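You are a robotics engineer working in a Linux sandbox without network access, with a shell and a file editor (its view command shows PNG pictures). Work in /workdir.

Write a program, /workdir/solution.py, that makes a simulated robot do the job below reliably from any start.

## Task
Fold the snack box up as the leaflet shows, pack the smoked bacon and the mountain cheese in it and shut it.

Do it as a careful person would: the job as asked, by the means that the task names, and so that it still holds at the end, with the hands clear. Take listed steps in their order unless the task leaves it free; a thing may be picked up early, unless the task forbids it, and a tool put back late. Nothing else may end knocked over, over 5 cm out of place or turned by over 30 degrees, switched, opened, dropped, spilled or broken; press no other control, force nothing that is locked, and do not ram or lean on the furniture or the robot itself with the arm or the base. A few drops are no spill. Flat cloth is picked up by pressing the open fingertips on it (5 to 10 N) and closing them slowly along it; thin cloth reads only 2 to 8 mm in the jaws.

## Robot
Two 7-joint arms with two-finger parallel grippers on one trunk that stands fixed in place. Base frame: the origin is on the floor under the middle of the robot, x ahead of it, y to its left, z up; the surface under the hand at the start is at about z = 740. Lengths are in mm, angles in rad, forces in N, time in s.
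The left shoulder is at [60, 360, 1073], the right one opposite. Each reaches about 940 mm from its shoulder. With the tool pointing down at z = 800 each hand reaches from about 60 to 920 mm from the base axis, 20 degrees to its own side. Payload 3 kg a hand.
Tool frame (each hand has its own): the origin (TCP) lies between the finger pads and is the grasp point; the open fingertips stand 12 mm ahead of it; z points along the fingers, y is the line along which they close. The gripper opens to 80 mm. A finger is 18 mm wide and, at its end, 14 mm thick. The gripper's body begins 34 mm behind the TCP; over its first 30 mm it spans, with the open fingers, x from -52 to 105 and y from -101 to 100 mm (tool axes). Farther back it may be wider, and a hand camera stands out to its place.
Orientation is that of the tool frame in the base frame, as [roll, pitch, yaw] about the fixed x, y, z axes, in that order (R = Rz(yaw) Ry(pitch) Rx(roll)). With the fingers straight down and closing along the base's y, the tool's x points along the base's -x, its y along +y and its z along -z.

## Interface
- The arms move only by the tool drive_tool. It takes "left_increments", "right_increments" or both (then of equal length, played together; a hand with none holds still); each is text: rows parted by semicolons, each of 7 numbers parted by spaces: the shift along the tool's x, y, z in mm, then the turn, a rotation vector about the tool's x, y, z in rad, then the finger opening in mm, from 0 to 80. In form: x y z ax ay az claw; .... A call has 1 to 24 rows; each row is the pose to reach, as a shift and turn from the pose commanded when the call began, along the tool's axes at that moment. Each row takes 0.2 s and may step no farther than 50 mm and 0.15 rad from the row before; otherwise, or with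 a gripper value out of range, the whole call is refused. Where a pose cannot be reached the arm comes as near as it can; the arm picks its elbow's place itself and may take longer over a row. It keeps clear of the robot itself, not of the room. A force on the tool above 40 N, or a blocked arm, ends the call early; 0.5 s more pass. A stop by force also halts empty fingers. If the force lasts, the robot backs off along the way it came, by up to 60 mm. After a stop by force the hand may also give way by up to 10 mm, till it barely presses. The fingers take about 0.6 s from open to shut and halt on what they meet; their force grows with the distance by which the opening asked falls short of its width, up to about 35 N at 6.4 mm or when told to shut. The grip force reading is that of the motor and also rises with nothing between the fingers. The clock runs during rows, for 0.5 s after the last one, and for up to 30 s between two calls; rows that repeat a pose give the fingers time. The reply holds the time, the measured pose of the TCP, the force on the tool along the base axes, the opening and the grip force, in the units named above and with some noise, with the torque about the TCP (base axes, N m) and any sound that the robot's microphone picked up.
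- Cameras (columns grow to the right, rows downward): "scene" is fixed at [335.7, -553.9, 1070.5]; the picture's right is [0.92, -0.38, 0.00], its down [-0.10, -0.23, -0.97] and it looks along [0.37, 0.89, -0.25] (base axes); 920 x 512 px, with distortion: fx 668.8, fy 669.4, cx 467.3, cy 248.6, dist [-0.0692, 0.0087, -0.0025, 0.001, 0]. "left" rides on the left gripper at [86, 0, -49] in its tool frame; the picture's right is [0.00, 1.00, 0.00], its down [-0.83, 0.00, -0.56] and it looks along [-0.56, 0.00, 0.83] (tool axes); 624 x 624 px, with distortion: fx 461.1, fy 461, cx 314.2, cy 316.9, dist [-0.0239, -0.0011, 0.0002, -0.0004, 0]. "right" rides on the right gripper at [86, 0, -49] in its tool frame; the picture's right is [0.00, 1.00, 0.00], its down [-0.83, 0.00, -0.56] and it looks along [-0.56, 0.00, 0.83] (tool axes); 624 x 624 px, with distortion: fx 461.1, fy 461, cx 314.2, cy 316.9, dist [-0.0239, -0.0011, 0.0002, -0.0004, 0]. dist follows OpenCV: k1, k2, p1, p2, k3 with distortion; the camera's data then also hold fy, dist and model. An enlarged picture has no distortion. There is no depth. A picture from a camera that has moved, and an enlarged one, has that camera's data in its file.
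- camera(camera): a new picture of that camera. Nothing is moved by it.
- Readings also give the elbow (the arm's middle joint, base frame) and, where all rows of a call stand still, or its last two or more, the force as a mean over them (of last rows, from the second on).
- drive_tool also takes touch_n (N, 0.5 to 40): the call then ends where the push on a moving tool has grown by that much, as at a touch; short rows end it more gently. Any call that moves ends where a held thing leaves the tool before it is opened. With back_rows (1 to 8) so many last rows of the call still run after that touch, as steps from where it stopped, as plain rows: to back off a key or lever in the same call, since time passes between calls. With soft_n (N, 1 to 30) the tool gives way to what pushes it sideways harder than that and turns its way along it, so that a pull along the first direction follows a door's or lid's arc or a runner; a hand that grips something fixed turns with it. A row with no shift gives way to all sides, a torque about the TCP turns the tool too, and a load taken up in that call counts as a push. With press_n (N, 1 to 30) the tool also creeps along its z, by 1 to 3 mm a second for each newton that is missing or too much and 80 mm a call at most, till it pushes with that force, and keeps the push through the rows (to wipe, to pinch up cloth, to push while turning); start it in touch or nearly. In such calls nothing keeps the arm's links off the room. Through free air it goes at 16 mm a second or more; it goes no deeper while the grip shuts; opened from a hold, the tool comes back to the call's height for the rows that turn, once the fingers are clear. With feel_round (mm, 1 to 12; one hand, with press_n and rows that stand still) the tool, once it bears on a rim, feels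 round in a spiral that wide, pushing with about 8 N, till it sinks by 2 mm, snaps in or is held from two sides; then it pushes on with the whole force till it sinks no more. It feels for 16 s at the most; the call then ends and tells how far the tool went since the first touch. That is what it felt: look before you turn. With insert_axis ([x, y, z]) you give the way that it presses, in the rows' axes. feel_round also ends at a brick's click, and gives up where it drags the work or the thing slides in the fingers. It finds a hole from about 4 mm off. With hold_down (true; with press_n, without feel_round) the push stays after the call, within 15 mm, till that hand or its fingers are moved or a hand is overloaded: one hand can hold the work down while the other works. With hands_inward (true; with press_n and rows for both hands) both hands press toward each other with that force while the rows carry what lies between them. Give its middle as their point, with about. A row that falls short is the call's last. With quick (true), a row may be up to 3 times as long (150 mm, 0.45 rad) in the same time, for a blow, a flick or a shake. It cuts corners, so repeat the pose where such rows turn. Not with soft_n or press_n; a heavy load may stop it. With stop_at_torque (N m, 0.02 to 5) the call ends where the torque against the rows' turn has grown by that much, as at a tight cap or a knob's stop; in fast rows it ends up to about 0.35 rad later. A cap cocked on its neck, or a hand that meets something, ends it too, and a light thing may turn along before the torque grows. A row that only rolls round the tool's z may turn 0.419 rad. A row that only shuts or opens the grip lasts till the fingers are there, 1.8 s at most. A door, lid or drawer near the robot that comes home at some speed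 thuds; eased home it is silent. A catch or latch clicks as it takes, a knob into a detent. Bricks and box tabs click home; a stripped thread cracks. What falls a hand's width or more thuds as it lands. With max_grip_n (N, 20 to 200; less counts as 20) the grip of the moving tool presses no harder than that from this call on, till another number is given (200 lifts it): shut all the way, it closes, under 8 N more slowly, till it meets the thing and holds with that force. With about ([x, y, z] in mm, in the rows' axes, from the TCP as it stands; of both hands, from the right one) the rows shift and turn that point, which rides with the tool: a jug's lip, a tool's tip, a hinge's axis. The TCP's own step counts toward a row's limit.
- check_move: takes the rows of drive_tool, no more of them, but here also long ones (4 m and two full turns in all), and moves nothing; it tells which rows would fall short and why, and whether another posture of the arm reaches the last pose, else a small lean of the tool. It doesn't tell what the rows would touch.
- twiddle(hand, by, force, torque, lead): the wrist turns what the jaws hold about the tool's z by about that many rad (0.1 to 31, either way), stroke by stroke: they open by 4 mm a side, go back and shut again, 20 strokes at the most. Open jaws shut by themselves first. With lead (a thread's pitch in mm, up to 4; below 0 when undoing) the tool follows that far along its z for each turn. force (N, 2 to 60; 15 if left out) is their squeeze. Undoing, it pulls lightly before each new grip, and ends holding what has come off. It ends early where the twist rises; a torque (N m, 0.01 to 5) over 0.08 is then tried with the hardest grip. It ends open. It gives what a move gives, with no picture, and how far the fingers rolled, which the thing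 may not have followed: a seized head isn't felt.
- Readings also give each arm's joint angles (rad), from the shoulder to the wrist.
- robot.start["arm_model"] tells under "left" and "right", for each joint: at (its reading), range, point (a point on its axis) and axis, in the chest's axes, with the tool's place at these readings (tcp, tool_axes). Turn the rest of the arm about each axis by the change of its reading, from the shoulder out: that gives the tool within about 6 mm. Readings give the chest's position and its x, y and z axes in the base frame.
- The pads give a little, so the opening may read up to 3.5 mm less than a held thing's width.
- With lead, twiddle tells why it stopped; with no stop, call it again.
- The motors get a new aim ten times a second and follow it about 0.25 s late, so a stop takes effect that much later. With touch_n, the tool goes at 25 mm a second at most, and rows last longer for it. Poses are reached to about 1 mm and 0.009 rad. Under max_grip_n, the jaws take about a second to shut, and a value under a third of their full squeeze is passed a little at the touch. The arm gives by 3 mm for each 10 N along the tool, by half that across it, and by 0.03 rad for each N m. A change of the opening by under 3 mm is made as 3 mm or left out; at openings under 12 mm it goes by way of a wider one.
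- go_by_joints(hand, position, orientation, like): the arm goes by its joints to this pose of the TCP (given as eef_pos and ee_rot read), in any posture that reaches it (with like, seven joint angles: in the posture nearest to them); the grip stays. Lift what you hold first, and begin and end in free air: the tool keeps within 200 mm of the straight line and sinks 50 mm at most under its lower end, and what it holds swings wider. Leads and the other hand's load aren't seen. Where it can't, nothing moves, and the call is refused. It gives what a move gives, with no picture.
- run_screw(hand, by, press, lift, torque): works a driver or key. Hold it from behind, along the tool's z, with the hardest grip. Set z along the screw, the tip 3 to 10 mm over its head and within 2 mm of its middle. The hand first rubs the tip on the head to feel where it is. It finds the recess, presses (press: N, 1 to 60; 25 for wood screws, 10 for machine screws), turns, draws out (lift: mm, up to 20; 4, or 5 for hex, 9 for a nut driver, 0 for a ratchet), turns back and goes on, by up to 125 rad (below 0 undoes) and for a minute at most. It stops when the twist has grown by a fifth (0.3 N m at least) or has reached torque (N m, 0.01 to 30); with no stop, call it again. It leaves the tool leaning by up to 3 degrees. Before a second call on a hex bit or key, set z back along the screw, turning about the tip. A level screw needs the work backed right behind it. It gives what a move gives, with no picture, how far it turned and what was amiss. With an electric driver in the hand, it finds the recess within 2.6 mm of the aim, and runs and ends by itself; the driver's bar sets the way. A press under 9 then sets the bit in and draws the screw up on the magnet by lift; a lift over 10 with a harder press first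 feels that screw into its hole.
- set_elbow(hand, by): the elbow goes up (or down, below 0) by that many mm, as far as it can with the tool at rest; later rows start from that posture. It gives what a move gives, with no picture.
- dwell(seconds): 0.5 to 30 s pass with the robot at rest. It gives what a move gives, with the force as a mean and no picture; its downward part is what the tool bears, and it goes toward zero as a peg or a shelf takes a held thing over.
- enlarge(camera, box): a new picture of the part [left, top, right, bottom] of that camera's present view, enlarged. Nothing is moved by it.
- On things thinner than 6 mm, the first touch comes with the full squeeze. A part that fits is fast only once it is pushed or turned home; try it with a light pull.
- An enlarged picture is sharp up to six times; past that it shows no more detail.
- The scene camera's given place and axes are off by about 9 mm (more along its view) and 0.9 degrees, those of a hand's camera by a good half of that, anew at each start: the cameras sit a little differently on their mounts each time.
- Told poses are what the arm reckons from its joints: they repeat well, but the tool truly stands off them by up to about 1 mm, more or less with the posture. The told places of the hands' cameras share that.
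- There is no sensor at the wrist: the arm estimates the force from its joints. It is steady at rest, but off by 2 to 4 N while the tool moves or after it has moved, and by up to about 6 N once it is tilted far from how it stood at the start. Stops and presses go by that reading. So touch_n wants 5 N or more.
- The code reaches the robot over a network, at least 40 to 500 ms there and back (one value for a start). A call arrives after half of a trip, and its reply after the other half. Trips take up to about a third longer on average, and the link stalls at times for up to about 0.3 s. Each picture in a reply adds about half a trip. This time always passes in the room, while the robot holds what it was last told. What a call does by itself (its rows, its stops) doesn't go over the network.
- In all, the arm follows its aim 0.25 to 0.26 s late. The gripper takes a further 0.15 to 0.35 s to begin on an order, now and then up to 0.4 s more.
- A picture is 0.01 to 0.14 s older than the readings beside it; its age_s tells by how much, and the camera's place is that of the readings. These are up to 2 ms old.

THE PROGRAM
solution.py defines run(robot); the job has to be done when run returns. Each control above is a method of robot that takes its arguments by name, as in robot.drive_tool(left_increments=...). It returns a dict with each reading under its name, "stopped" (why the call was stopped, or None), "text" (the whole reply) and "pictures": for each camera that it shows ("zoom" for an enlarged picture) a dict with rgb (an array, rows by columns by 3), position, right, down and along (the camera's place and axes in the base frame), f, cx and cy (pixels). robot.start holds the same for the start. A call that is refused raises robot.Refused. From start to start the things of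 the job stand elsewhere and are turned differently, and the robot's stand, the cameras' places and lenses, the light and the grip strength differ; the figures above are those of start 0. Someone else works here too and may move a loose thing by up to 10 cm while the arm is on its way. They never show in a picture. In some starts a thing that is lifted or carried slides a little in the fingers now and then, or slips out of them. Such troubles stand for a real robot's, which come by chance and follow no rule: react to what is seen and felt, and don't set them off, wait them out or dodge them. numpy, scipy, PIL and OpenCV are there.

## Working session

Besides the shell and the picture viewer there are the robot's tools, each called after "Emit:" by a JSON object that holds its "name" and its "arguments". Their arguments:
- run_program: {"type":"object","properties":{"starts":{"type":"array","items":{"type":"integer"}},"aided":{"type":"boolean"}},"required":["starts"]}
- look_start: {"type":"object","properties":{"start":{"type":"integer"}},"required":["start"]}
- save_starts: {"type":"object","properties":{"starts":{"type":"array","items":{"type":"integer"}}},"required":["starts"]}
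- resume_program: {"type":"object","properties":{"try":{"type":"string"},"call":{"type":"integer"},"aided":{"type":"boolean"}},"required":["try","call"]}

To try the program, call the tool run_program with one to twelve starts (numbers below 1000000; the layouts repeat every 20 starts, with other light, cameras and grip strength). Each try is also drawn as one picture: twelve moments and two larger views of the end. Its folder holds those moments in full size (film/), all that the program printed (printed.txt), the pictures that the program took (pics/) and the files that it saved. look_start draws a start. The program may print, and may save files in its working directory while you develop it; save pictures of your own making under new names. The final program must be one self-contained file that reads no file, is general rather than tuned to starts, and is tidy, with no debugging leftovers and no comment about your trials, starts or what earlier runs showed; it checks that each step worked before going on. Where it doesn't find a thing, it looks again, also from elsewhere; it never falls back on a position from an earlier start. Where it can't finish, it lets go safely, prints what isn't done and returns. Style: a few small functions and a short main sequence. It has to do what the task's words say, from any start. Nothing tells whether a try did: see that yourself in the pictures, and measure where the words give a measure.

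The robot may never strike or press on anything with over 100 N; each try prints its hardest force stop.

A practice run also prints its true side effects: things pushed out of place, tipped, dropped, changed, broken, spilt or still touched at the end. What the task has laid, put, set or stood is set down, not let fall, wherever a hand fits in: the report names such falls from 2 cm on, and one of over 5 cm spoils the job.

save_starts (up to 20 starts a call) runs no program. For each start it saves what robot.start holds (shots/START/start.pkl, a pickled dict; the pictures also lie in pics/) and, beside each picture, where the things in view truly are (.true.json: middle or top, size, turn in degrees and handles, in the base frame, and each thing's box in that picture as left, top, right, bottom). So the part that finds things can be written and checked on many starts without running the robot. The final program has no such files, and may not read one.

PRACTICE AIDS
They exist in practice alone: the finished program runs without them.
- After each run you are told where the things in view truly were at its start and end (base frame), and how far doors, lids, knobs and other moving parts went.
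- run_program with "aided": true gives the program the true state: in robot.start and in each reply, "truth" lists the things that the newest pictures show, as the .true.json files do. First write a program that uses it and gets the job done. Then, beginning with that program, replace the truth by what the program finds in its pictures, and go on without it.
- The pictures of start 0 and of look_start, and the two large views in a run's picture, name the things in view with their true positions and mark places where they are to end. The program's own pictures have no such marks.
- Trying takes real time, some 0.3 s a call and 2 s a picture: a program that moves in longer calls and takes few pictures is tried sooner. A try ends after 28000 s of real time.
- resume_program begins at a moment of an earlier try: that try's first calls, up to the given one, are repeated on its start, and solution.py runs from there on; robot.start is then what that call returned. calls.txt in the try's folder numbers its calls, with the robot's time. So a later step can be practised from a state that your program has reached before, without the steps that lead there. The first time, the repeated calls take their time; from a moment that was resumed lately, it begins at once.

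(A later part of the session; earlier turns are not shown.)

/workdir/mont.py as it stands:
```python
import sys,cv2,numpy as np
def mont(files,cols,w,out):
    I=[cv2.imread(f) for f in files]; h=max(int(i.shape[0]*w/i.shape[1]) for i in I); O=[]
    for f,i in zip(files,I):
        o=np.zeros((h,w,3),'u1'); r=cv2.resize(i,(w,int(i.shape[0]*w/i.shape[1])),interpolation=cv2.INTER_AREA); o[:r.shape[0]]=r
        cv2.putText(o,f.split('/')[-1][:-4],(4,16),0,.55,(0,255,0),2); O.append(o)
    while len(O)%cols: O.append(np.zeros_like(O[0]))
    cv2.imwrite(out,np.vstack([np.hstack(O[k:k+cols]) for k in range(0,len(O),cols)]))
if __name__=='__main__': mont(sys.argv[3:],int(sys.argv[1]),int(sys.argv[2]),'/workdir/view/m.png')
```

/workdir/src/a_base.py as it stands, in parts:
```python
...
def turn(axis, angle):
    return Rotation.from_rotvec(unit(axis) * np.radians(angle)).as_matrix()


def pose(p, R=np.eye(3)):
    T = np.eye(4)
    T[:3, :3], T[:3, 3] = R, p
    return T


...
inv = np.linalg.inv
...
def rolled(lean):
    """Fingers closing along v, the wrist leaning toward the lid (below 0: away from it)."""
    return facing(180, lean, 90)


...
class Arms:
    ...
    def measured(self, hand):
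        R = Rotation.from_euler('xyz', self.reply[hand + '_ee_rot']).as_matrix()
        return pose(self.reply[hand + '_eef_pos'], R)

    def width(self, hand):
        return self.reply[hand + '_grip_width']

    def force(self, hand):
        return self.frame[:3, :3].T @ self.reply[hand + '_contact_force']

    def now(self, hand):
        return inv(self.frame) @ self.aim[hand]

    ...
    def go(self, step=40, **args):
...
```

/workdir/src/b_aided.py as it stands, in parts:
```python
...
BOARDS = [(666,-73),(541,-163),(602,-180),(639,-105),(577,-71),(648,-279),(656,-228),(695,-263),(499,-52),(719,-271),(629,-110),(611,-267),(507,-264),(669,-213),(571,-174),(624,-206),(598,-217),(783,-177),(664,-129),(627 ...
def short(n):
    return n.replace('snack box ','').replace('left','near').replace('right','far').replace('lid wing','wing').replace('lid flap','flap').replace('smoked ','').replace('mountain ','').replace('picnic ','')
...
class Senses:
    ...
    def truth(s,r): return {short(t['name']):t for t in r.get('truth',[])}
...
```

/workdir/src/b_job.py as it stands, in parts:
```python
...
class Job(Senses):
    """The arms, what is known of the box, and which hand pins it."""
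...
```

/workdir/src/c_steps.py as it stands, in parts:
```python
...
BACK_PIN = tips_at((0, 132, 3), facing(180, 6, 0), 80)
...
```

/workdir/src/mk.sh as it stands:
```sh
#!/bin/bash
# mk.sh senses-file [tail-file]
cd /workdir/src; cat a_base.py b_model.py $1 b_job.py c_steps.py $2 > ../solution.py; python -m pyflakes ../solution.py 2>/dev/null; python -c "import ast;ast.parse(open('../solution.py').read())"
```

Emit:
{"name": "run_program", "arguments": {"starts": [6], "aided": true}}

```text
start 6: the program ran to its end; ended at 588 s after 227 calls; force stops 3, the hardest at 51 N; side effects: none; picture: runs/050_start6/film.png
truly, at the start (base frame, mm): snack box middle [680.0, 127.0, 741.0], turned 0.0 degrees; smoked bacon middle [702.0, -226.0, 757.0], turned -87.0 degrees; snack box inside top [680.0, 129.0, 743.0], turned 0.0 degrees; mountain cheese middle [610.0, -231.0, 757.0], turned -87.0 degrees; snack box left back ear middle [564.0, 247.0, 741.0], turned to 0.0 degrees (shut 90.0, open 0.0); snack box left side middle [565.0, 127.0, 741.0], turned to 0.0 degrees (shut 90.0, open 0.0); snack box back wall middle [680.0, 248.0, 741.0], turned to -0.0 degrees (shut 90.0, open 0.0); snack box left lid wing middle [573.0, 366.0, 741.0], turned to 0.0 degrees (shut 90.0, open 0.0); picnic board middle [656.0, -228.0, 744.0], turned -87.0 degrees; snack box lid middle [679.0, 364.0, 741.0], turned to 0.0 degrees (shut 90.0, open 0.0); snack box left front ear middle [566.0, 4.0, 741.0], turned to -0.0 degrees (shut 90.0, open 0.0); snack box inner wall middle [682.0, -48.0, 741.0], turned to 0.0 degrees (shut 90.0, open 0.0); snack box right back ear middle [795.0, 248.0, 741.0], turned to 0.0 degrees (shut 90.0, open 0.0); snack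 box front wall middle [681.0, 7.0, 741.0], turned to -0.0 degrees (shut 90.0, open 0.0); snack box wall top middle [681.0, -21.0, 741.0], turned to -0.0 degrees (shut 90.0, open 0.0); snack box right side middle [796.0, 128.0, 741.0], turned to 0.0 degrees (shut 90.0, open 0.0)
truly, at the end (base frame, mm): snack box middle [606.0, 106.0, 742.0], turned -7.0 degrees; smoked bacon middle [702.0, -226.0, 757.0], turned -87.0 degrees; snack box inside top [607.0, 107.0, 743.0], turned -7.0 degrees; mountain cheese middle [610.0, -231.0, 757.0], turned -87.0 degrees; snack box wall top middle [592.0, -19.0, 783.0], turned to 41.1 degrees (shut 90.0, open 0.0); snack box inner wall middle [594.0, 3.0, 795.0], turned to 64.6 degrees (shut 90.0, open 0.0); picnic board middle [656.0, -228.0, 744.0], turned -87.0 degrees; snack box front wall middle [593.0, -5.0, 761.0], turned to 52.2 degrees (shut 90.0, open 0.0); snack box left front ear middle [531.0, 18.0, 768.0], turned to 85.5 degrees (shut 90.0, open 0.0); snack box left back ear middle [551.0, 207.0, 768.0], turned to 88.2 degrees (shut 90.0, open 0.0); snack box left side middle [513.0, 117.0, 766.0], turned to 84.5 degrees (shut 90.0, open 0.0); snack box right front ear middle [660.0, 2.0, 769.0], turned to 83.6 degrees (shut 90.0, open 0.0); snack box back wall middle [620.0, 226.0, 742.0], turned to 0.0 degrees (shut 90.0, open 0.0); snack box right back ear middle [685.0, 191.0, 769.0], turned to 88.4 degrees (shut 90.0, open 0.0); snack box right side middle [700.0, 95.0, 765.0], turned to 82.9 degrees (shut 90.0, open 0.0); snack box left lid wing middle [529.0, 356.0, 742.0], turned to 0.1 degrees (shut 90.0, open 0.0)
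truly, parts that move: snack box left back ear turns from 90 (shut) to 0 (open) degrees: 0 at the start, -27.5 to 151.9 on the way, 88.2 at the end; snack box left side turns from 90 (shut) to 0 (open) degrees: 0 at the start, 0 to 146 on the way, 84.5 at the end; snack box back wall turns from 90 (shut) to 0 (open) degrees: -0 at the start, -1.2 to 1.2 on the way, 0 at the end; snack box left lid wing turns from 90 (shut) to 0 (open) degrees: 0 at the start, 0 to 0.1 on the way, 0.1 at the end; snack box lid turns from 90 (shut) to 0 (open) degrees: 0 at the start, 0 to 0.9 on the way, -0 at the end; snack box left front ear turns from 90 (shut) to 0 (open) degrees: -0 at the start, -27.5 to 146.9 on the way, 85.5 at the end; snack box inner wall turns from 90 (shut) to 0 (open) degrees: 0 at the start, -0.1 to 110.2 on the way, 64.6 at the end; snack box right back ear turns from 90 (shut) to 0 (open) degrees: 0 at the start, -14.8 to 152.5 on the way, 88.4 at the end
 23 #3 moved [12.4  2.4  1.4] 
squaring up the blank: not yet
 42 #5 moved [3.3 0.6 0.3] 
127 #13 moved [-4.2  0.4  0.9] fs=83
174 #15 moved [3.3 0.4 1. ] ns=86 nfe=-12 nbe=-12
208 #17 moved [ 25.8 -15.8  -8.2] nbe=8
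the near back ear: not yet
241 #19 moved [ 7.3 -3.  -2.2] ns=79 nbe=89
262 #21 moved [-6.7  0.4  1.7] fs=78 fbe=89
296 #23 moved [-0.2 -0.  -0. ] ffe=84
318 #25 moved [0.4 0.  0.1] nfe=86
    push 6 [90.0, 70.3, 109.8] [ 3.  -0.3  4.1] 9.2
    push 12 [90.0, 70.2, 109.9] [ 0.7 -2.  16.6] 9.2
    push 15 [90.0, 70.3, 109.7] [ 2.3 -1.6 21. ] 9.2
    push 18 [90.0, 70.8, 109.4] [ 1.3 -2.  26.4] 9.2
    push 20 [89.9, 71.5, 108.7] [ 3.7 -1.5 28.8] 9.4
    push 22 [89.9, 72.7, 107.5] [ 3.4 -2.5 30.9] 9.4
392 #27 moved [ 0.1  0.1 -0.1] fs=84 fw=44 wt=41 iw=65
the front wall: not yet
395 #28 moved [-0. -0.  0.] ns=86
the front wall: stopped in row 3 (right hand): the force on the tool passed its limit at 51 N (the readings are from after the stop); the commanded pose is now the measured one
449 #29 moved [ 0.7 11.3  0. ] fw=52
the front wall: stopped in row 3 (right hand): the force on the tool passed its limit at 46 N (the readings are from after the stop); the commanded pose is now the measured one
517 #31 moved [ 0.5 12.3  0.2] 
the front wall: stopped in row 23 (right hand): the force on the tool passed its limit at 40 N (the readings are from after the stop); the commanded pose is now the measured one
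Not done: the front wall, and all that follows it.
```

```bash
cd /workdir; cat runs/050_start6/printed.txt | head -50; ls runs/050_start6 runs/050_start6/pics | head -60; awk '{print substr($0,1,110)}' runs/050_start6/calls.txt | sed -n 1,10p
```

```text
 23 #3 moved [12.4  2.4  1.4] 
squaring up the blank: not yet
 42 #5 moved [3.3 0.6 0.3] 
127 #13 moved [-4.2  0.4  0.9] fs=83
174 #15 moved [3.3 0.4 1. ] ns=86 nfe=-12 nbe=-12
208 #17 moved [ 25.8 -15.8  -8.2] nbe=8
the near back ear: not yet
241 #19 moved [ 7.3 -3.  -2.2] ns=79 nbe=89
262 #21 moved [-6.7  0.4  1.7] fs=78 fbe=89
296 #23 moved [-0.2 -0.  -0. ] ffe=84
318 #25 moved [0.4 0.  0.1] nfe=86
    push 6 [90.0, 70.3, 109.8] [ 3.  -0.3  4.1] 9.2
    push 12 [90.0, 70.2, 109.9] [ 0.7 -2.  16.6] 9.2
    push 15 [90.0, 70.3, 109.7] [ 2.3 -1.6 21. ] 9.2
    push 18 [90.0, 70.8, 109.4] [ 1.3 -2.  26.4] 9.2
    push 20 [89.9, 71.5, 108.7] [ 3.7 -1.5 28.8] 9.4
    push 22 [89.9, 72.7, 107.5] [ 3.4 -2.5 30.9] 9.4
392 #27 moved [ 0.1  0.1 -0.1] fs=84 fw=44 wt=41 iw=65
the front wall: not yet
395 #28 moved [-0. -0.  0.] ns=86
the front wall: stopped in row 3 (right hand): the force on the tool passed its limit at 51 N (the readings are from after the stop); the commanded pose is now the measured one
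449 #29 moved [ 0.7 11.3  0. ] fw=52
the front wall: stopped in row 3 (right hand): the force on the tool passed its limit at 46 N (the readings are from after the stop); the commanded pose is now the measured one
517 #31 moved [ 0.5 12.3  0.2] 
the front wall: stopped in row 23 (right hand): the force on the tool passed its limit at 40 N (the readings are from after the stop); the commanded pose is now the measured one
Not done: the front wall, and all that follows it.
runs/050_start6:
calls.txt
film
film.png
looks.pkl
pics
printed.txt
solution.py

runs/050_start6/pics:
000_left.json
000_left.png
000_right.json
000_right.png
000_scene.json
000_scene.png
002_left.json
002_left.png
003_right.json
003_right.png
006_left.json
006_left.png
014_left.json
014_left.png
017_left.json
017_left.png
025_left.json
025_left.png
027_left.json
027_left.png
030_left.json
030_left.png
033_left.json
033_left.png
037_right.json
037_right.png
039_right.json
039_right.png
042_right.json
042_right.png
052_left.json
052_left.png
068_left.json
068_left.png
076_right.json
076_right.png
087_right.json
087_right.png
094_left.json
094_left.png
102_left.json
102_left.png
109_left.json
109_left.png
117_left.json
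117_left.png
119_left.json
119_left.png
126_left.json
126_left.png
1 2.2 s drive_tool
2 2.6 s camera
3 3.2 s camera
4 7.7 s drive_tool
5 8.0 s camera
6 11.6 s drive_tool
7 13.2 s drive_tool
8 17.4 s drive_tool
9 19.1 s drive_tool
10 23.4 s drive_tool
```

View /workdir/runs/050_start6/film.png

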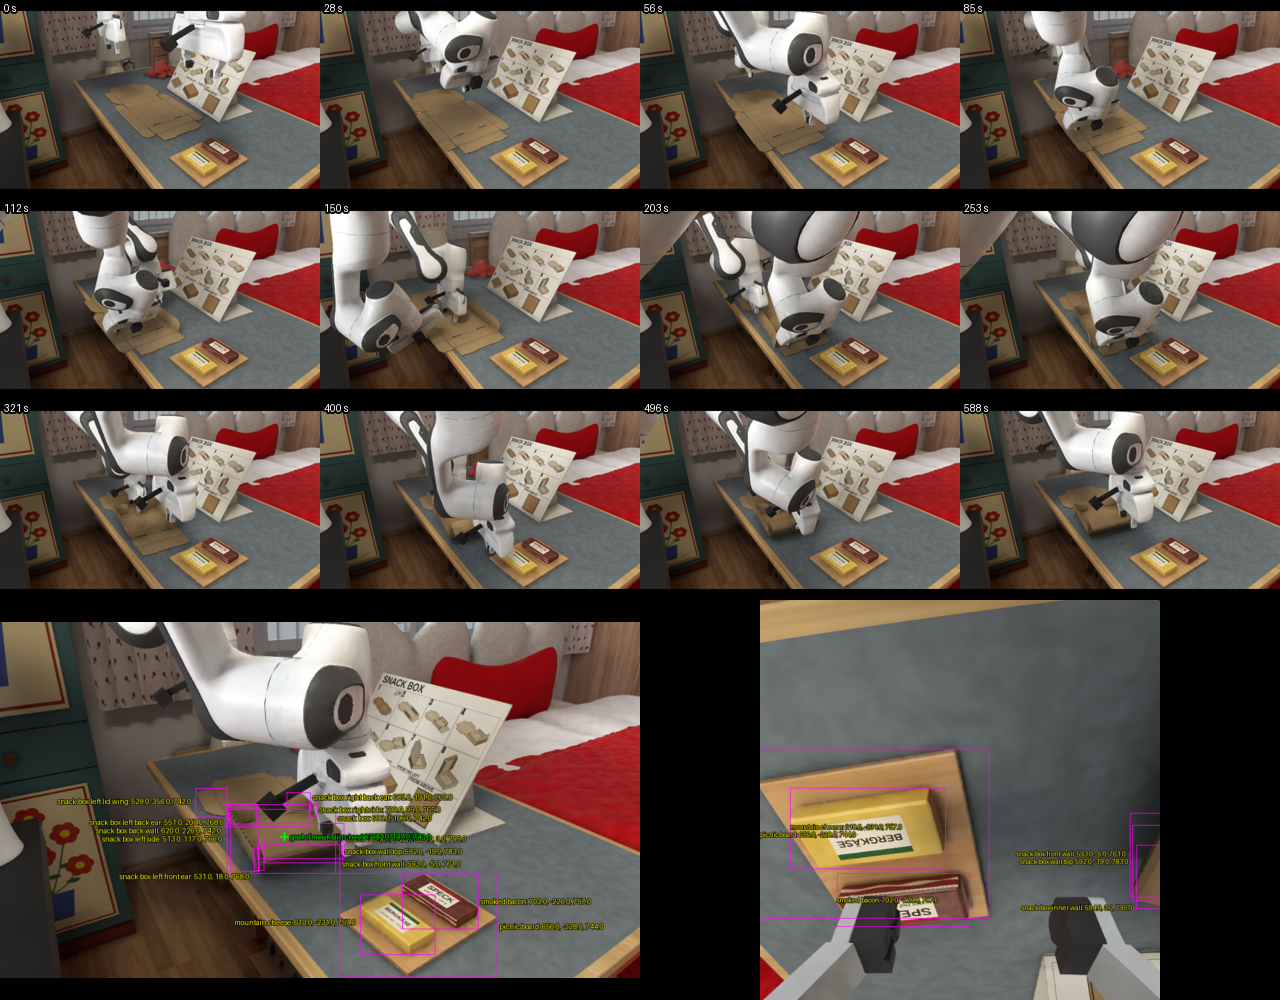

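```bash
cd /workdir; sed -n '86,166p' runs/050_start6/calls.txt | awk '{printf "%s:%s%s ",$1,$2,($4=="drive_tool"?"":substr($4,1,3))}'; echo; tail -22 runs/039_start6/printed.txt | cut -c1-220; ls runs/050_start6/film
```

```text
86:236.3dwe 87:238.7 88:240.7 89:241.1cam 90:244.3 91:244.7cam 92:248.2 93:253.1 94:258.0dwe 95:260.3 96:262.4 97:262.8cam 98:265.3 99:269.5 100:273.0 101:275.0 102:277.7 103:278.1cam 104:281.6 105:286.6 106:291.5dwe 107:293.8 108:295.9 109:296.4cam 110:299.5 111:300.0cam 112:303.3 113:308.3 114:313.3dwe 115:315.7 116:317.8 117:318.2cam 118:320.8 119:321.2cam 120:324.5 121:325.8 122:327.3 123:329.7 124:333.5 125:336.4 126:342.1 127:344.9 128:347.8 129:349.7 130:355.3 131:357.0 132:359.1 133:360.6 134:362.6 135:364.1 136:366.6 137:368.4 138:370.2 139:371.7 140:373.3 141:374.9 142:376.6 143:378.3 144:379.8 145:381.3 146:382.6 147:384.0 148:389.4 149:391.7 150:392.1cam 151:394.9 152:395.2cam 153:398.5 154:399.9 155:401.4 156:403.8 157:407.6 158:410.6 159:416.3 160:419.0 161:422.0 162:423.9 163:429.4 164:431.1 165:433.1 166:434.6 
  212 start fw=90 iw=108 lbe=90 ls=88 rbe=89 rs=88 wt=72 [584.6 112.6] 2.0 tilt 0 [ 0.7 -1.2 14. ] [-0.7 -3.2  2.7]
start [89.9, 71.8, 108.4] w 9.2 26.2 [-0.7 -3.2  2.7] [ -0.7 -93.8  23.9]
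20 [89.9, 71.8, 108.3] w 9.4 21.9 [-1.  -3.3  2.7] [ -0.6 -93.7  23.9]
down [89.9, 71.8, 108.3] w 9.4 22.1 [ 0.4 -3.9  8.4] [ -0.5 -93.7  23.9]
down [89.9, 71.8, 108.3] w 9.4 22.4 [ 0.1 -3.5 14. ] [ -0.5 -93.7  23.9]
down [89.9, 72.0, 108.2] w 9.4 21.7 [-0.2 -3.2 19.1] [ -0.5 -93.7  23.8]
down [89.9, 72.8, 107.4] w 9.4 22.0 [ 1.1 -3.3 24.1] [ -0.5 -93.7  23.7]
down [89.8, 75.3, 105.0] w 9.4 22.3 [ 1.7 -2.2 27.1] [ -0.5 -93.7  23.4]
  !! ['heard: click, click']
down [89.6, 80.5, 99.9] w 9.4 23.1 [ 0.9 -2.4 31.5] [ -0.6 -93.5  22.4]
off [89.5, 80.0, 99.0] w 30.4 0.0 [1.7 0.  0.2] [ -5.3 -96.2  76.8]
  234 look fw=90 iw=99 lbe=90 lfe=90 ls=89 rbe=89 rs=89 wt=80 [584.4 112.6] 2.0 tilt 0 [ 2.1 -1.4 -1.7] [1.2 0.1 0.2]
00_0s.png
01_28s.png
02_56s.png
03_85s.png
04_112s.png
05_150s.png
06_203s.png
07_253s.png
08_321s.png
09_400s.png
10_496s.png
11_588s.png
```

```bash
cd /workdir; python mont.py 3 420 runs/050_start6/pics/0{87_right,94_left}.png runs/050_start6/pics/{102_left,109_left,117_left}.png runs/050_start6/film/*20[0-9]*.png 2>&1 | tail -1
```

```text
(no output)
```

View /workdir/view/m.png

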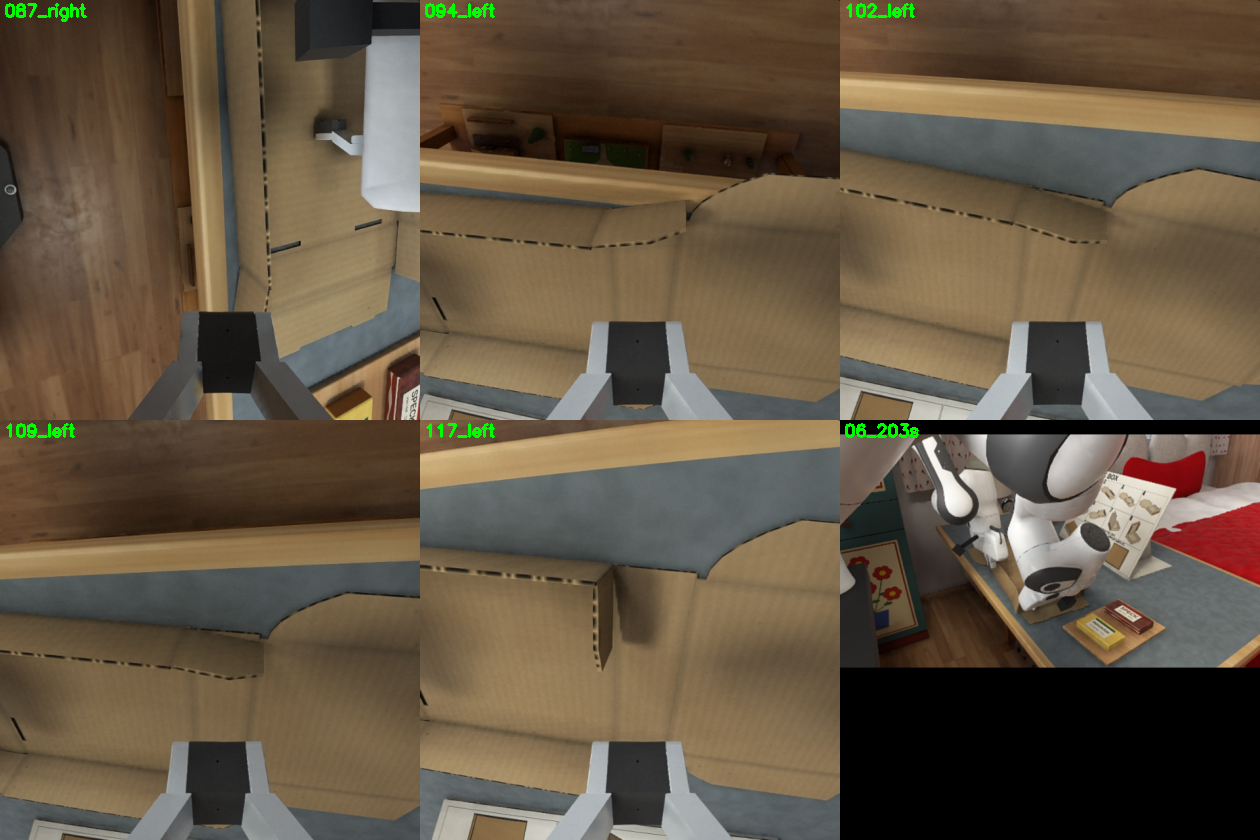

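```bash
cd /workdir
cat > src/t_lock.py <<'E'


def show(job,tag):
    a=job.arms; T=job.truth(a.reply); M=inv(a.frame)@a.measured('right')
    print('%-10s'%tag,[T[n]['now'] for n in ('front wall','wall top','inner wall') if n in T],'F',a.force('right'),'Tq',np.round(a.reply['right_torque'],2).tolist(),'w',a.width('right'),a.reply['right_grip_force'],'tcp',M[:3,3],a.heard)
def run(robot):
    job=Job(robot); a=job.arms; show(job,'start'); T=a.now('right')
    def rock(z,ang): return pose(T[:3,3]-(0,0,z),turn((0,1,0),ang)@T[:3,:3])
    a.go(right=[rock(10,0),None],step=3); show(job,'down')
    for z,ang in ((12,6),(12,-6),(13,6),(14,-6),(15,10),(15,14),(15,18),(15,22)):
        a.go(right=[rock(z,ang),None],step=3); show(job,'%d %d'%(z,ang))
        if 'click' in a.heard: break
    a.go(right=[rock(4,0),None,(None,30),None,None,rock(-60,0)],step=10); show(job,'off')
E
src/mk.sh b_aided.py t_lock.py
```

```text
(no output)
```

Emit:
{"name": "resume_program", "arguments": {"try": "050_start6", "call": 141, "aided": true}}

```text
start 6: the program crashed; ended at 376 s after 1 calls; force stops 0; side effects: snack box is still touched; snack box front is still touched; snack box inner is still touched; snack box lid is still touched; picture: runs/051_start6/film.png
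truly, at the start (base frame, mm): snack box middle [680.0, 127.0, 741.0], turned 0.0 degrees; smoked bacon middle [702.0, -226.0, 757.0], turned -87.0 degrees; snack box inside top [680.0, 129.0, 743.0], turned 0.0 degrees; mountain cheese middle [610.0, -231.0, 757.0], turned -87.0 degrees; snack box left back ear middle [564.0, 247.0, 741.0], turned to 0.0 degrees (shut 90.0, open 0.0); snack box left side middle [565.0, 127.0, 741.0], turned to 0.0 degrees (shut 90.0, open 0.0); snack box back wall middle [680.0, 248.0, 741.0], turned to -0.0 degrees (shut 90.0, open 0.0); snack box left lid wing middle [573.0, 366.0, 741.0], turned to 0.0 degrees (shut 90.0, open 0.0); picnic board middle [656.0, -228.0, 744.0], turned -87.0 degrees; snack box lid middle [679.0, 364.0, 741.0], turned to 0.0 degrees (shut 90.0, open 0.0); snack box left front ear middle [566.0, 4.0, 741.0], turned to -0.0 degrees (shut 90.0, open 0.0); snack box inner wall middle [682.0, -48.0, 741.0], turned to 0.0 degrees (shut 90.0, open 0.0); snack box right back ear middle [795.0, 248.0, 741.0], turned to 0.0 degrees (shut 90.0, open 0.0); snack box front wall middle [681.0, 7.0, 741.0], turned to -0.0 degrees (shut 90.0, open 0.0); snack box wall top middle [681.0, -21.0, 741.0], turned to -0.0 degrees (shut 90.0, open 0.0); snack box right side middle [796.0, 128.0, 741.0], turned to 0.0 degrees (shut 90.0, open 0.0)
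truly, at the end (base frame, mm): snack box middle [602.0, 81.0, 743.0], turned -7.0 degrees; smoked bacon middle [702.0, -226.0, 757.0], turned -87.0 degrees; snack box inside top [602.0, 83.0, 745.0], turned -7.0 degrees; mountain cheese middle [610.0, -231.0, 757.0], turned -87.0 degrees; snack box front wall middle [591.0, -15.0, 770.0], turned to 90.0 degrees (shut 90.0, open 0.0); snack box inner wall middle [592.0, -8.0, 772.0], turned to 110.2 degrees (shut 90.0, open 0.0); snack box back wall middle [616.0, 201.0, 741.0], turned to 1.2 degrees (shut 90.0, open 0.0); snack box wall top middle [592.0, -11.0, 795.0], turned to 69.8 degrees (shut 90.0, open 0.0); snack box left front ear middle [529.0, -4.0, 770.0], turned to 89.6 degrees (shut 90.0, open 0.0); snack box right front ear middle [654.0, -19.0, 770.0], turned to 89.6 degrees (shut 90.0, open 0.0); snack box right back ear middle [678.0, 167.0, 766.0], turned to 88.6 degrees (shut 90.0, open 0.0); snack box left back ear middle [548.0, 182.0, 766.0], turned to 88.5 degrees (shut 90.0, open 0.0); snack box lid middle [629.0, 316.0, 741.0], turned to 0.0 degrees (shut 90.0, open 0.0); snack box left side middle [511.0, 92.0, 768.0], turned to 88.4 degrees (shut 90.0, open 0.0); snack box right side middle [694.0, 71.0, 768.0], turned to 88.4 degrees (shut 90.0, open 0.0); snack box right lid wing middle [735.0, 307.0, 742.0], turned to 0.1 degrees (shut 90.0, open 0.0)
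truly, parts that move: snack box left back ear turns from 90 (shut) to 0 (open) degrees: 0 at the start, -27.5 to 151.9 on the way, 88.5 at the end; snack box left side turns from 90 (shut) to 0 (open) degrees: 0 at the start, 0 to 146 on the way, 88.4 at the end; snack box back wall turns from 90 (shut) to 0 (open) degrees: -0 at the start, -1.2 to 1.2 on the way, 1.2 at the end; snack box left lid wing turns from 90 (shut) to 0 (open) degrees: 0 at the start, 0 to 0.1 on the way, 0.1 at the end; snack box lid turns from 90 (shut) to 0 (open) degrees: 0 at the start, 0 to 0.9 on the way, 0 at the end; snack box left front ear turns from 90 (shut) to 0 (open) degrees: -0 at the start, -27.5 to 146.9 on the way, 89.6 at the end; snack box inner wall turns from 90 (shut) to 0 (open) degrees: 0 at the start, -0.1 to 110.2 on the way, 110.2 at the end; snack box right back ear turns from 90 (shut) to 0 (open) degrees: 0 at the start, -14.8 to 152.5 on the way, 88.6 at the end
Traceback (most recent call last):
  File "solution.py", line 785, in run
    job=Job(robot); a=job.arms; show(job,'start'); T=a.now('right')
  File "solution.py", line 275, in __init__
    s.T.update(s.truth(robot.camera(camera='scene'))); s.take(robot.start); s.place()
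                                                                            ~~~~~~~^^
  File "solution.py", line 284, in place
    b=s.T['board']; k=np.argmin([np.hypot(x-b['centre'][0],y-b['centre'][1]) for x,y in BOARDS]); s.edge=EDGES[k]
      ~~~^^^^^^^^^
KeyError: 'board'
```

```bash
cd /workdir; python - <<'E'
s=open('src/b_aided.py').read()
s=s.replace("""        b=s.T['board']; k=""","""        b=s.T.get('board',dict(centre=BOARDS[LAYOUT],yaw=90)); k=""").replace("def short(n):","LAYOUT=6\ndef short(n):")
open('src/b_aided.py','w').write(s)
E
src/mk.sh b_aided.py t_lock.py
```

```text
(no output)
```

Emit:
{"name": "resume_program", "arguments": {"try": "050_start6", "call": 141, "aided": true}}

```text
start 6: the program crashed; ended at 381 s after 4 calls; force stops 0; side effects: snack box is still touched; snack box front is still touched; snack box inner is still touched; snack box lid is still touched; snack box roll is still touched; picture: runs/052_start6/film.png
truly, at the start (base frame, mm): snack box middle [680.0, 127.0, 741.0], turned 0.0 degrees; smoked bacon middle [702.0, -226.0, 757.0], turned -87.0 degrees; snack box inside top [680.0, 129.0, 743.0], turned 0.0 degrees; mountain cheese middle [610.0, -231.0, 757.0], turned -87.0 degrees; snack box left back ear middle [564.0, 247.0, 741.0], turned to 0.0 degrees (shut 90.0, open 0.0); snack box left side middle [565.0, 127.0, 741.0], turned to 0.0 degrees (shut 90.0, open 0.0); snack box back wall middle [680.0, 248.0, 741.0], turned to -0.0 degrees (shut 90.0, open 0.0); snack box left lid wing middle [573.0, 366.0, 741.0], turned to 0.0 degrees (shut 90.0, open 0.0); picnic board middle [656.0, -228.0, 744.0], turned -87.0 degrees; snack box lid middle [679.0, 364.0, 741.0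], turned to 0.0 degrees (shut 90.0, open 0.0); snack box left front ear middle [566.0, 4.0, 741.0], turned to -0.0 degrees (shut 90.0, open 0.0); snack box inner wall middle [682.0, -48.0, 741.0], turned to 0.0 degrees (shut 90.0, open 0.0); snack box right back ear middle [795.0, 248.0, 741.0], turned to 0.0 degrees (shut 90.0, open 0.0); snack box front wall middle [681.0, 7.0, 741.0], turned to -0.0 degrees (shut 90.0, open 0.0); snack box wall top middle [681.0, -21.0, 741.0], turned to -0.0 degrees (shut 90.0, open 0.0); snack box right side middle [796.0, 128.0, 741.0], turned to 0.0 degrees (shut 90.0, open 0.0)
truly, at the end (base frame, mm): snack box middle [602.0, 81.0, 741.0], turned -7.0 degrees; smoked bacon middle [702.0, -226.0, 757.0], turned -87.0 degrees; snack box inside top [603.0, 82.0, 743.0], turned -7.0 degrees; mountain cheese middle [610.0, -231.0, 757.0], turned -87.0 degrees; snack box front wall middle [591.0, -15.0, 766.0], turned to 89.7 degrees (shut 90.0, open 0.0); snack box inner wall middle [592.0, -9.0, 767.0], turned to 102.0 degrees (shut 90.0, open 0.0); snack box back wall middle [616.0, 201.0, 741.0], turned to -0.0 degrees (shut 90.0, open 0.0); snack box wall top middle [592.0, -12.0, 790.0], turned to 78.4 degrees (shut 90.0, open 0.0); snack box left front ear middle [529.0, -5.0, 766.0], turned to 89.6 degrees (shut 90.0, open 0.0); snack box right back ear middle [678.0, 166.0, 766.0], turned to 88.6 degrees (shut 90.0, open 0.0); snack box left back ear middle [549.0, 181.0, 766.0], turned to 88.5 degrees (shut 90.0, open 0.0); snack box lid middle [630.0, 315.0, 741.0], turned to 0.0 degrees (shut 90.0, open 0.0); snack box right side middle [694.0, 70.0, 766.0], turned to 88.7 degrees (shut 90.0, open 0.0); snack box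 left side middle [511.0, 91.0, 766.0], turned to 88.7 degrees (shut 90.0, open 0.0); snack box left lid wing middle [525.0, 331.0, 742.0], turned to 0.1 degrees (shut 90.0, open 0.0); picnic board middle [656.0, -228.0, 744.0], turned -87.0 degrees
truly, parts that move: snack box left back ear turns from 90 (shut) to 0 (open) degrees: 0 at the start, 0 to 88.5 on the way, 88.5 at the end; snack box left side turns from 90 (shut) to 0 (open) degrees: 0 at the start, 0 to 88.7 on the way, 88.7 at the end; snack box back wall turns from 90 (shut) to 0 (open) degrees: -0 at the start, -0 to 1.2 on the way, -0 at the end; snack box left lid wing turns from 90 (shut) to 0 (open) degrees: 0 at the start, 0 to 0.1 on the way, 0.1 at the end; snack box lid turns from 90 (shut) to 0 (open) degrees: 0 at the start, 0 to 0 on the way, 0 at the end; snack box left front ear turns from 90 (shut) to 0 (open) degrees: -0 at the start, -0 to 89.6 on the way, 89.6 at the end; snack box inner wall turns from 90 (shut) to 0 (open) degrees: 0 at the start, 0 to 110.7 on the way, 102 at the end; snack box right back ear turns from 90 (shut) to 0 (open) degrees: 0 at the start, 0 to 88.6 on the way, 88.6 at the end
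start      [90.0, 69.9, 110.2] F [-1.2 -4.4  0. ] Tq [-0.25, -0.12, 0.12] w 9.4 22.1 tcp [ -0.7 -93.1  27.1] 
down       [90.3, 69.1, 110.7] F [-2.2 -3.9  7.9] Tq [-0.15, -0.25, 0.11] w 9.5 3.7 tcp [ -0.3 -93.5  19. ] 
12 6       [90.2, 75.7, 103.8] F [-5.7 -4.4 13. ] Tq [-0.43, -0.73, 0.16] w 9.9 5.1 tcp [ -0.1 -93.1  19.8] 
Traceback (most recent call last):
  File "solution.py", line 790, in run
    a.go(right=[rock(z,ang),None],step=3); show(job,'%d %d'%(z,ang))
    ~~~~^^^^^^^^^^^^^^^^^^^^^^^^^^^^^^^^^
  File "solution.py", line 172, in go
    raise Snag(self.reply['stopped'] or 'a pose is out of reach')
<run_path>.Snag: stopped in row 3 (right hand): the held thing left the tool; the commanded pose is now the measured one
```

```bash
cd /workdir; python - <<'E'
s=open('src/t_lock.py').read()
s=s[:s.index('def run')]+'''def run(robot):
    job=Job(robot); a=job.arms; show(job,'start'); T=a.now('right')
    def rock(z,ang): return pose(T[:3,3]-(0,0,z),turn((0,1,0),ang)@T[:3,:3])
    for z,ang in ((8,0),(12,0),(14,0),(16,0),(18,0),(20,0),(22,0),(24,0)):
        try: a.go(right=[rock(z,ang),None],step=3)
        except Snag as e: print(e)
        show(job,'%d %d'%(z,ang))
        if a.force('right')[2]>33: break
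    a.go(right=[rock(8,0),None,(None,30),None,None,rock(-60,0)],step=10); show(job,'off')
'''
open('src/t_lock.py','w').write(s)
E
src/mk.sh b_aided.py t_lock.py
```

```text
(no output)
```

Emit:
{"name": "resume_program", "arguments": {"try": "050_start6", "call": 141, "aided": true}}

```text
start 6: the program ran to its end; ended at 393 s after 10 calls; force stops 0; side effects: snack box is still touched; snack box lid is still touched; picture: runs/053_start6/film.png
truly, at the start (base frame, mm): snack box middle [680.0, 127.0, 741.0], turned 0.0 degrees; smoked bacon middle [702.0, -226.0, 757.0], turned -87.0 degrees; snack box inside top [680.0, 129.0, 743.0], turned 0.0 degrees; mountain cheese middle [610.0, -231.0, 757.0], turned -87.0 degrees; snack box left back ear middle [564.0, 247.0, 741.0], turned to 0.0 degrees (shut 90.0, open 0.0); snack box left side middle [565.0, 127.0, 741.0], turned to 0.0 degrees (shut 90.0, open 0.0); snack box back wall middle [680.0, 248.0, 741.0], turned to -0.0 degrees (shut 90.0, open 0.0); snack box left lid wing middle [573.0, 366.0, 741.0], turned to 0.0 degrees (shut 90.0, open 0.0); picnic board middle [656.0, -228.0, 744.0], turned -87.0 degrees; snack box lid middle [679.0, 364.0, 741.0], turned to 0.0 degrees (shut 90.0, open 0.0); snack box left front ear middle [566.0, 4.0, 741.0], turned to -0.0 degrees (shut 90.0, open 0.0); snack box inner wall middle [682.0, -48.0, 741.0], turned to 0.0 degrees (shut 90.0, open 0.0); snack box right back ear middle [795.0, 248.0, 741.0], turned to 0.0 degrees (shut 90.0, open 0.0); snack box front wall middle [681.0, 7.0, 741.0], turned to -0.0 degrees (shut 90.0, open 0.0); snack box wall top middle [681.0, -21.0, 741.0], turned to -0.0 degrees (shut 90.0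, open 0.0); snack box right side middle [796.0, 128.0, 741.0], turned to 0.0 degrees (shut 90.0, open 0.0)
truly, at the end (base frame, mm): snack box middle [602.0, 81.0, 741.0], turned -7.0 degrees; smoked bacon middle [702.0, -226.0, 757.0], turned -87.0 degrees; snack box inside top [602.0, 83.0, 743.0], turned -7.0 degrees; mountain cheese middle [610.0, -231.0, 757.0], turned -87.0 degrees; snack box back wall middle [616.0, 201.0, 741.0], turned to -0.0 degrees (shut 90.0, open 0.0); snack box wall top middle [591.0, -12.0, 790.0], turned to 85.3 degrees (shut 90.0, open 0.0); snack box inner wall middle [592.0, -8.0, 766.0], turned to 93.8 degrees (shut 90.0, open 0.0); snack box front wall middle [591.0, -15.0, 766.0], turned to 89.4 degrees (shut 90.0, open 0.0); snack box right back ear middle [678.0, 167.0, 766.0], turned to 88.6 degrees (shut 90.0, open 0.0); snack box left back ear middle [549.0, 182.0, 766.0], turned to 88.5 degrees (shut 90.0, open 0.0); snack box lid middle [630.0, 316.0, 741.0], turned to 0.0 degrees (shut 90.0, open 0.0); snack box right side middle [693.0, 70.0, 766.0], turned to 89.1 degrees (shut 90.0, open 0.0); snack box left side middle [511.0, 92.0, 766.0], turned to 89.1 degrees (shut 90.0, open 0.0); snack box left lid wing middle [525.0, 331.0, 742.0], turned to 0.1 degrees (shut 90.0, open 0.0); snack box lid flap middle [643.0, 426.0, 742.0], turned to 0.1 degrees (shut 90.0, open 0.0); picnic board middle [656.0, -228.0, 744.0], turned -87.0 degrees
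truly, parts that move: snack box left back ear turns from 90 (shut) to 0 (open) degrees: 0 at the start, 0 to 88.5 on the way, 88.5 at the end; snack box left side turns from 90 (shut) to 0 (open) degrees: 0 at the start, 0 to 89.1 on the way, 89.1 at the end; snack box back wall turns from 90 (shut) to 0 (open) degrees: -0 at the start, -0 to 1.2 on the way, -0 at the end; snack box left lid wing turns from 90 (shut) to 0 (open) degrees: 0 at the start, 0 to 0.1 on the way, 0.1 at the end; snack box lid turns from 90 (shut) to 0 (open) degrees: 0 at the start, 0 to 0 on the way, 0 at the end; snack box left front ear turns from 90 (shut) to 0 (open) degrees: -0 at the start, -0 to -0 on the way, -0 at the end; snack box inner wall turns from 90 (shut) to 0 (open) degrees: 0 at the start, 0 to 112.1 on the way, 93.8 at the end; snack box right back ear turns from 90 (shut) to 0 (open) degrees: 0 at the start, 0 to 88.6 on the way, 88.6 at the end
start      [90.0, 69.9, 110.2] F [-1.2 -4.4  0. ] Tq [-0.25, -0.12, 0.12] w 9.4 22.1 tcp [ -0.7 -93.1  27.1] 
8 0        [90.2, 67.9, 112.1] F [-1.8 -2.2  6.6] Tq [-0.09, -0.18, -0.06] w 9.4 6.4 tcp [ -0.6 -93.8  19.2] 
12 0       [90.3, 67.9, 112.1] F [-3.2 -4.3 13. ] Tq [-0.12, -0.17, -0.06] w 9.4 5.8 tcp [ -0.5 -93.8  19.2] 
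14 0       [90.3, 68.8, 111.2] F [-4.5 -5.9 17.2] Tq [-0.18, -0.21, -0.04] w 9.4 6.1 tcp [ -0.4 -93.6  19. ] 
16 0       [90.3, 70.5, 109.3] F [-6.  -7.5 21.3] Tq [-0.22, -0.27, -0.03] w 9.5 7.3 tcp [ -0.3 -93.5  18.8] 
18 0       [90.4, 73.0, 106.5] F [-7.7 -9.1 25.4] Tq [-0.26, -0.27, -0.06] w 9.9 8.1 tcp [ -0.2 -93.1  18.5] 
20 0       [90.2, 76.3, 103.2] F [-7.6 -8.4 28.8] Tq [-0.32, -0.24, -0.09] w 9.9 8.7 tcp [ -0.1 -93.1  18.2] 
stopped in row 2 (right hand): the held thing left the tool; the commanded pose is now the measured one
22 0       [89.8, 81.8, 98.2] F [ 0.2 -0.2  6.1] Tq [-0.26, -0.12, -0.18] w 9.7 2.7 tcp [  0.5 -92.4  17.6]  click, click
24 0       [90.4, 85.0, 94.2] F [-7.7 -5.7 34.7] Tq [-0.32, -0.16, -0.11] w 10.4 5.7 tcp [  0.5 -91.9  17.3]  click, click
off        [89.4, 85.3, 93.8] F [1.1 0.1 0.4] Tq [-0.01, -0.03, 0.03] w 29.6 0.1 tcp [ -0.2 -93.8  86.5]  click, click
```

```bash
cd /workdir; python - <<'E'
s=open('src/t_lock.py').read()
s=s[:s.index('def run')]+'''def run(robot):
    job=Job(robot); a=job.arms; show(job,'start')
    def P(z,ang): return pose((0,-93,z),turn((0,1,0),ang)@rolled(0))
    def go(tag,way,**k):
        try: a.go(right=way,step=4,**k)
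        except Snag as e: print(e)
        show(job,tag)
    go('pinch',[(P(23,0),0),None,None,None],max_grip_n=20)
    for k in range(2): go('rock',[P(23,7),None,P(23,-7),None,P(23,0),None])
    for z in (15,12,9,7,5):
        go('z%d'%z,[P(z+1,4),None,P(z,-4),None,P(z,0),None])
        if a.force('right')[2]>32 or 'click' in a.heard: break
    go('off',[P(20,0),None,(None,30),None,None,P(80,0)])
'''
open('src/t_lock.py','w').write(s)
E
src/mk.sh b_aided.py t_lock.py
```

```text
(no output)
```

Emit:
{"name": "resume_program", "arguments": {"try": "050_start6", "call": 137, "aided": true}}

```text
start 6: the program ran to its end; ended at 393 s after 10 calls; force stops 0; side effects: snack box is still touched; snack box lid is still touched; picture: runs/054_start6/film.png
truly, at the start (base frame, mm): snack box middle [680.0, 127.0, 741.0], turned 0.0 degrees; smoked bacon middle [702.0, -226.0, 757.0], turned -87.0 degrees; snack box inside top [680.0, 129.0, 743.0], turned 0.0 degrees; mountain cheese middle [610.0, -231.0, 757.0], turned -87.0 degrees; snack box left back ear middle [564.0, 247.0, 741.0], turned to 0.0 degrees (shut 90.0, open 0.0); snack box left side middle [565.0, 127.0, 741.0], turned to 0.0 degrees (shut 90.0, open 0.0); snack box back wall middle [680.0, 248.0, 741.0], turned to -0.0 degrees (shut 90.0, open 0.0); snack box left lid wing middle [573.0, 366.0, 741.0], turned to 0.0 degrees (shut 90.0, open 0.0); picnic board middle [656.0, -228.0, 744.0], turned -87.0 degrees; snack box lid middle [679.0, 364.0, 741.0], turned to 0.0 degrees (shut 90.0, open 0.0); snack box left front ear middle [566.0, 4.0, 741.0], turned to -0.0 degrees (shut 90.0, open 0.0); snack box inner wall middle [682.0, -48.0, 741.0], turned to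 0.0 degrees (shut 90.0, open 0.0); snack box right back ear middle [795.0, 248.0, 741.0], turned to 0.0 degrees (shut 90.0, open 0.0); snack box front wall middle [681.0, 7.0, 741.0], turned to -0.0 degrees (shut 90.0, open 0.0); snack box wall top middle [681.0, -21.0, 741.0], turned to -0.0 degrees (shut 90.0, open 0.0); snack box right side middle [796.0, 128.0, 741.0], turned to 0.0 degrees (shut 90.0, open 0.0)
truly, at the end (base frame, mm): snack box middle [602.0, 81.0, 741.0], turned -7.0 degrees; smoked bacon middle [702.0, -226.0, 757.0], turned -87.0 degrees; snack box inside top [602.0, 83.0, 743.0], turned -7.0 degrees; mountain cheese middle [610.0, -231.0, 757.0], turned -87.0 degrees; snack box back wall middle [616.0, 201.0, 741.0], turned to -0.0 degrees (shut 90.0, open 0.0); snack box wall top middle [591.0, -11.0, 790.0], turned to 79.6 degrees (shut 90.0, open 0.0); snack box inner wall middle [591.0, -8.0, 767.0], turned to 99.4 degrees (shut 90.0, open 0.0); snack box front wall middle [591.0, -15.0, 766.0], turned to 89.5 degrees (shut 90.0, open 0.0); snack box right back ear middle [677.0, 167.0, 766.0], turned to 88.6 degrees (shut 90.0, open 0.0); snack box left back ear middle [548.0, 182.0, 766.0], turned to 88.5 degrees (shut 90.0, open 0.0); snack box right front ear middle [653.0, -19.0, 766.0], turned to 89.6 degrees (shut 90.0, open 0.0); snack box left front ear middle [529.0, -4.0, 766.0], turned to 89.6 degrees (shut 90.0, open 0.0); snack box lid middle [629.0, 316.0, 741.0], turned to 0.0 degrees (shut 90.0, open 0.0); snack box right side middle [693.0, 71.0, 766.0], turned to 88.9 degrees (shut 90.0, open 0.0); snack box left side middle [510.0, 92.0, 766.0], turned to 88.9 degrees (shut 90.0, open 0.0); snack box right lid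 wing middle [735.0, 307.0, 742.0], turned to 0.1 degrees (shut 90.0, open 0.0)
truly, parts that move: snack box left back ear turns from 90 (shut) to 0 (open) degrees: 0 at the start, -27.5 to 151.9 on the way, 88.5 at the end; snack box left side turns from 90 (shut) to 0 (open) degrees: 0 at the start, 0 to 146 on the way, 88.9 at the end; snack box back wall turns from 90 (shut) to 0 (open) degrees: -0 at the start, -1.2 to -0 on the way, -0 at the end; snack box left lid wing turns from 90 (shut) to 0 (open) degrees: 0 at the start, 0 to 0.1 on the way, 0.1 at the end; snack box lid turns from 90 (shut) to 0 (open) degrees: 0 at the start, 0 to 0.9 on the way, 0 at the end; snack box left front ear turns from 90 (shut) to 0 (open) degrees: -0 at the start, -27.5 to 146.9 on the way, 89.6 at the end; snack box inner wall turns from 90 (shut) to 0 (open) degrees: 0 at the start, -0.1 to 112.9 on the way, 99.4 at the end; snack box right back ear turns from 90 (shut) to 0 (open) degrees: 0 at the start, -14.8 to 152.5 on the way, 88.6 at the end
start      [88.5, 74.7, 89.1] F [1.2 3.2 5.7] Tq [-0.25, -0.04, 0.15] w 21.4 0.7 tcp [ -0.3 -88.6  24.7] 
pinch      [90.0, 69.8, 110.3] F [-1.  -0.9  5.8] Tq [-0.31, -0.14, 0.08] w 9.2 28.9 tcp [ -0.1 -94.   23.4] 
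rock       [90.1, 69.0, 111.0] F [ 0.9 -0.3  2.7] Tq [-0.27, -0.21, 0.16] w 9.2 28.5 tcp [  0.4 -94.2  22.9] 
rock       [90.2, 67.0, 112.9] F [-1.7 -4.2  5.4] Tq [0.1, -0.5, 0.35] w 9.2 27.6 tcp [  0.1 -94.5  22.8] 
z15        [90.3, 67.3, 112.7] F [-5.7 -4.8 20.7] Tq [-0.26, -0.41, 0.14] w 9.2 28.6 tcp [  0.1 -94.3  21.7] 
z12        [90.4, 67.8, 112.2] F [-3.1 -8.3 20.4] Tq [0.05, -0.31, 0.04] w 9.2 28.6 tcp [  0.4 -93.9  20.1] 
z9         [90.3, 71.5, 108.6] F [-4.  -8.3 25.7] Tq [-0.31, -0.11, 0.23] w 9.2 29.3 tcp [  1.1 -94.1  18.9] 
z7         [90.2, 76.8, 103.5] F [-2.5 -5.2 27.5] Tq [-0.51, -0.03, 0.09] w 9.4 21.8 tcp [  1.5 -93.8  18.2] 
z5         [90.2, 80.9, 99.5] F [-3.9 -7.9 29.1] Tq [-0.26, -0.14, 0.1] w 9.4 21.5 tcp [  2.  -93.9  17.6]  click, click
off        [89.5, 79.6, 99.4] F [0.1 1.2 1.6] Tq [-0.14, 0.0, -0.08] w 30.4 0.1 tcp [  0.2 -93.6  79. ]  click, click
```

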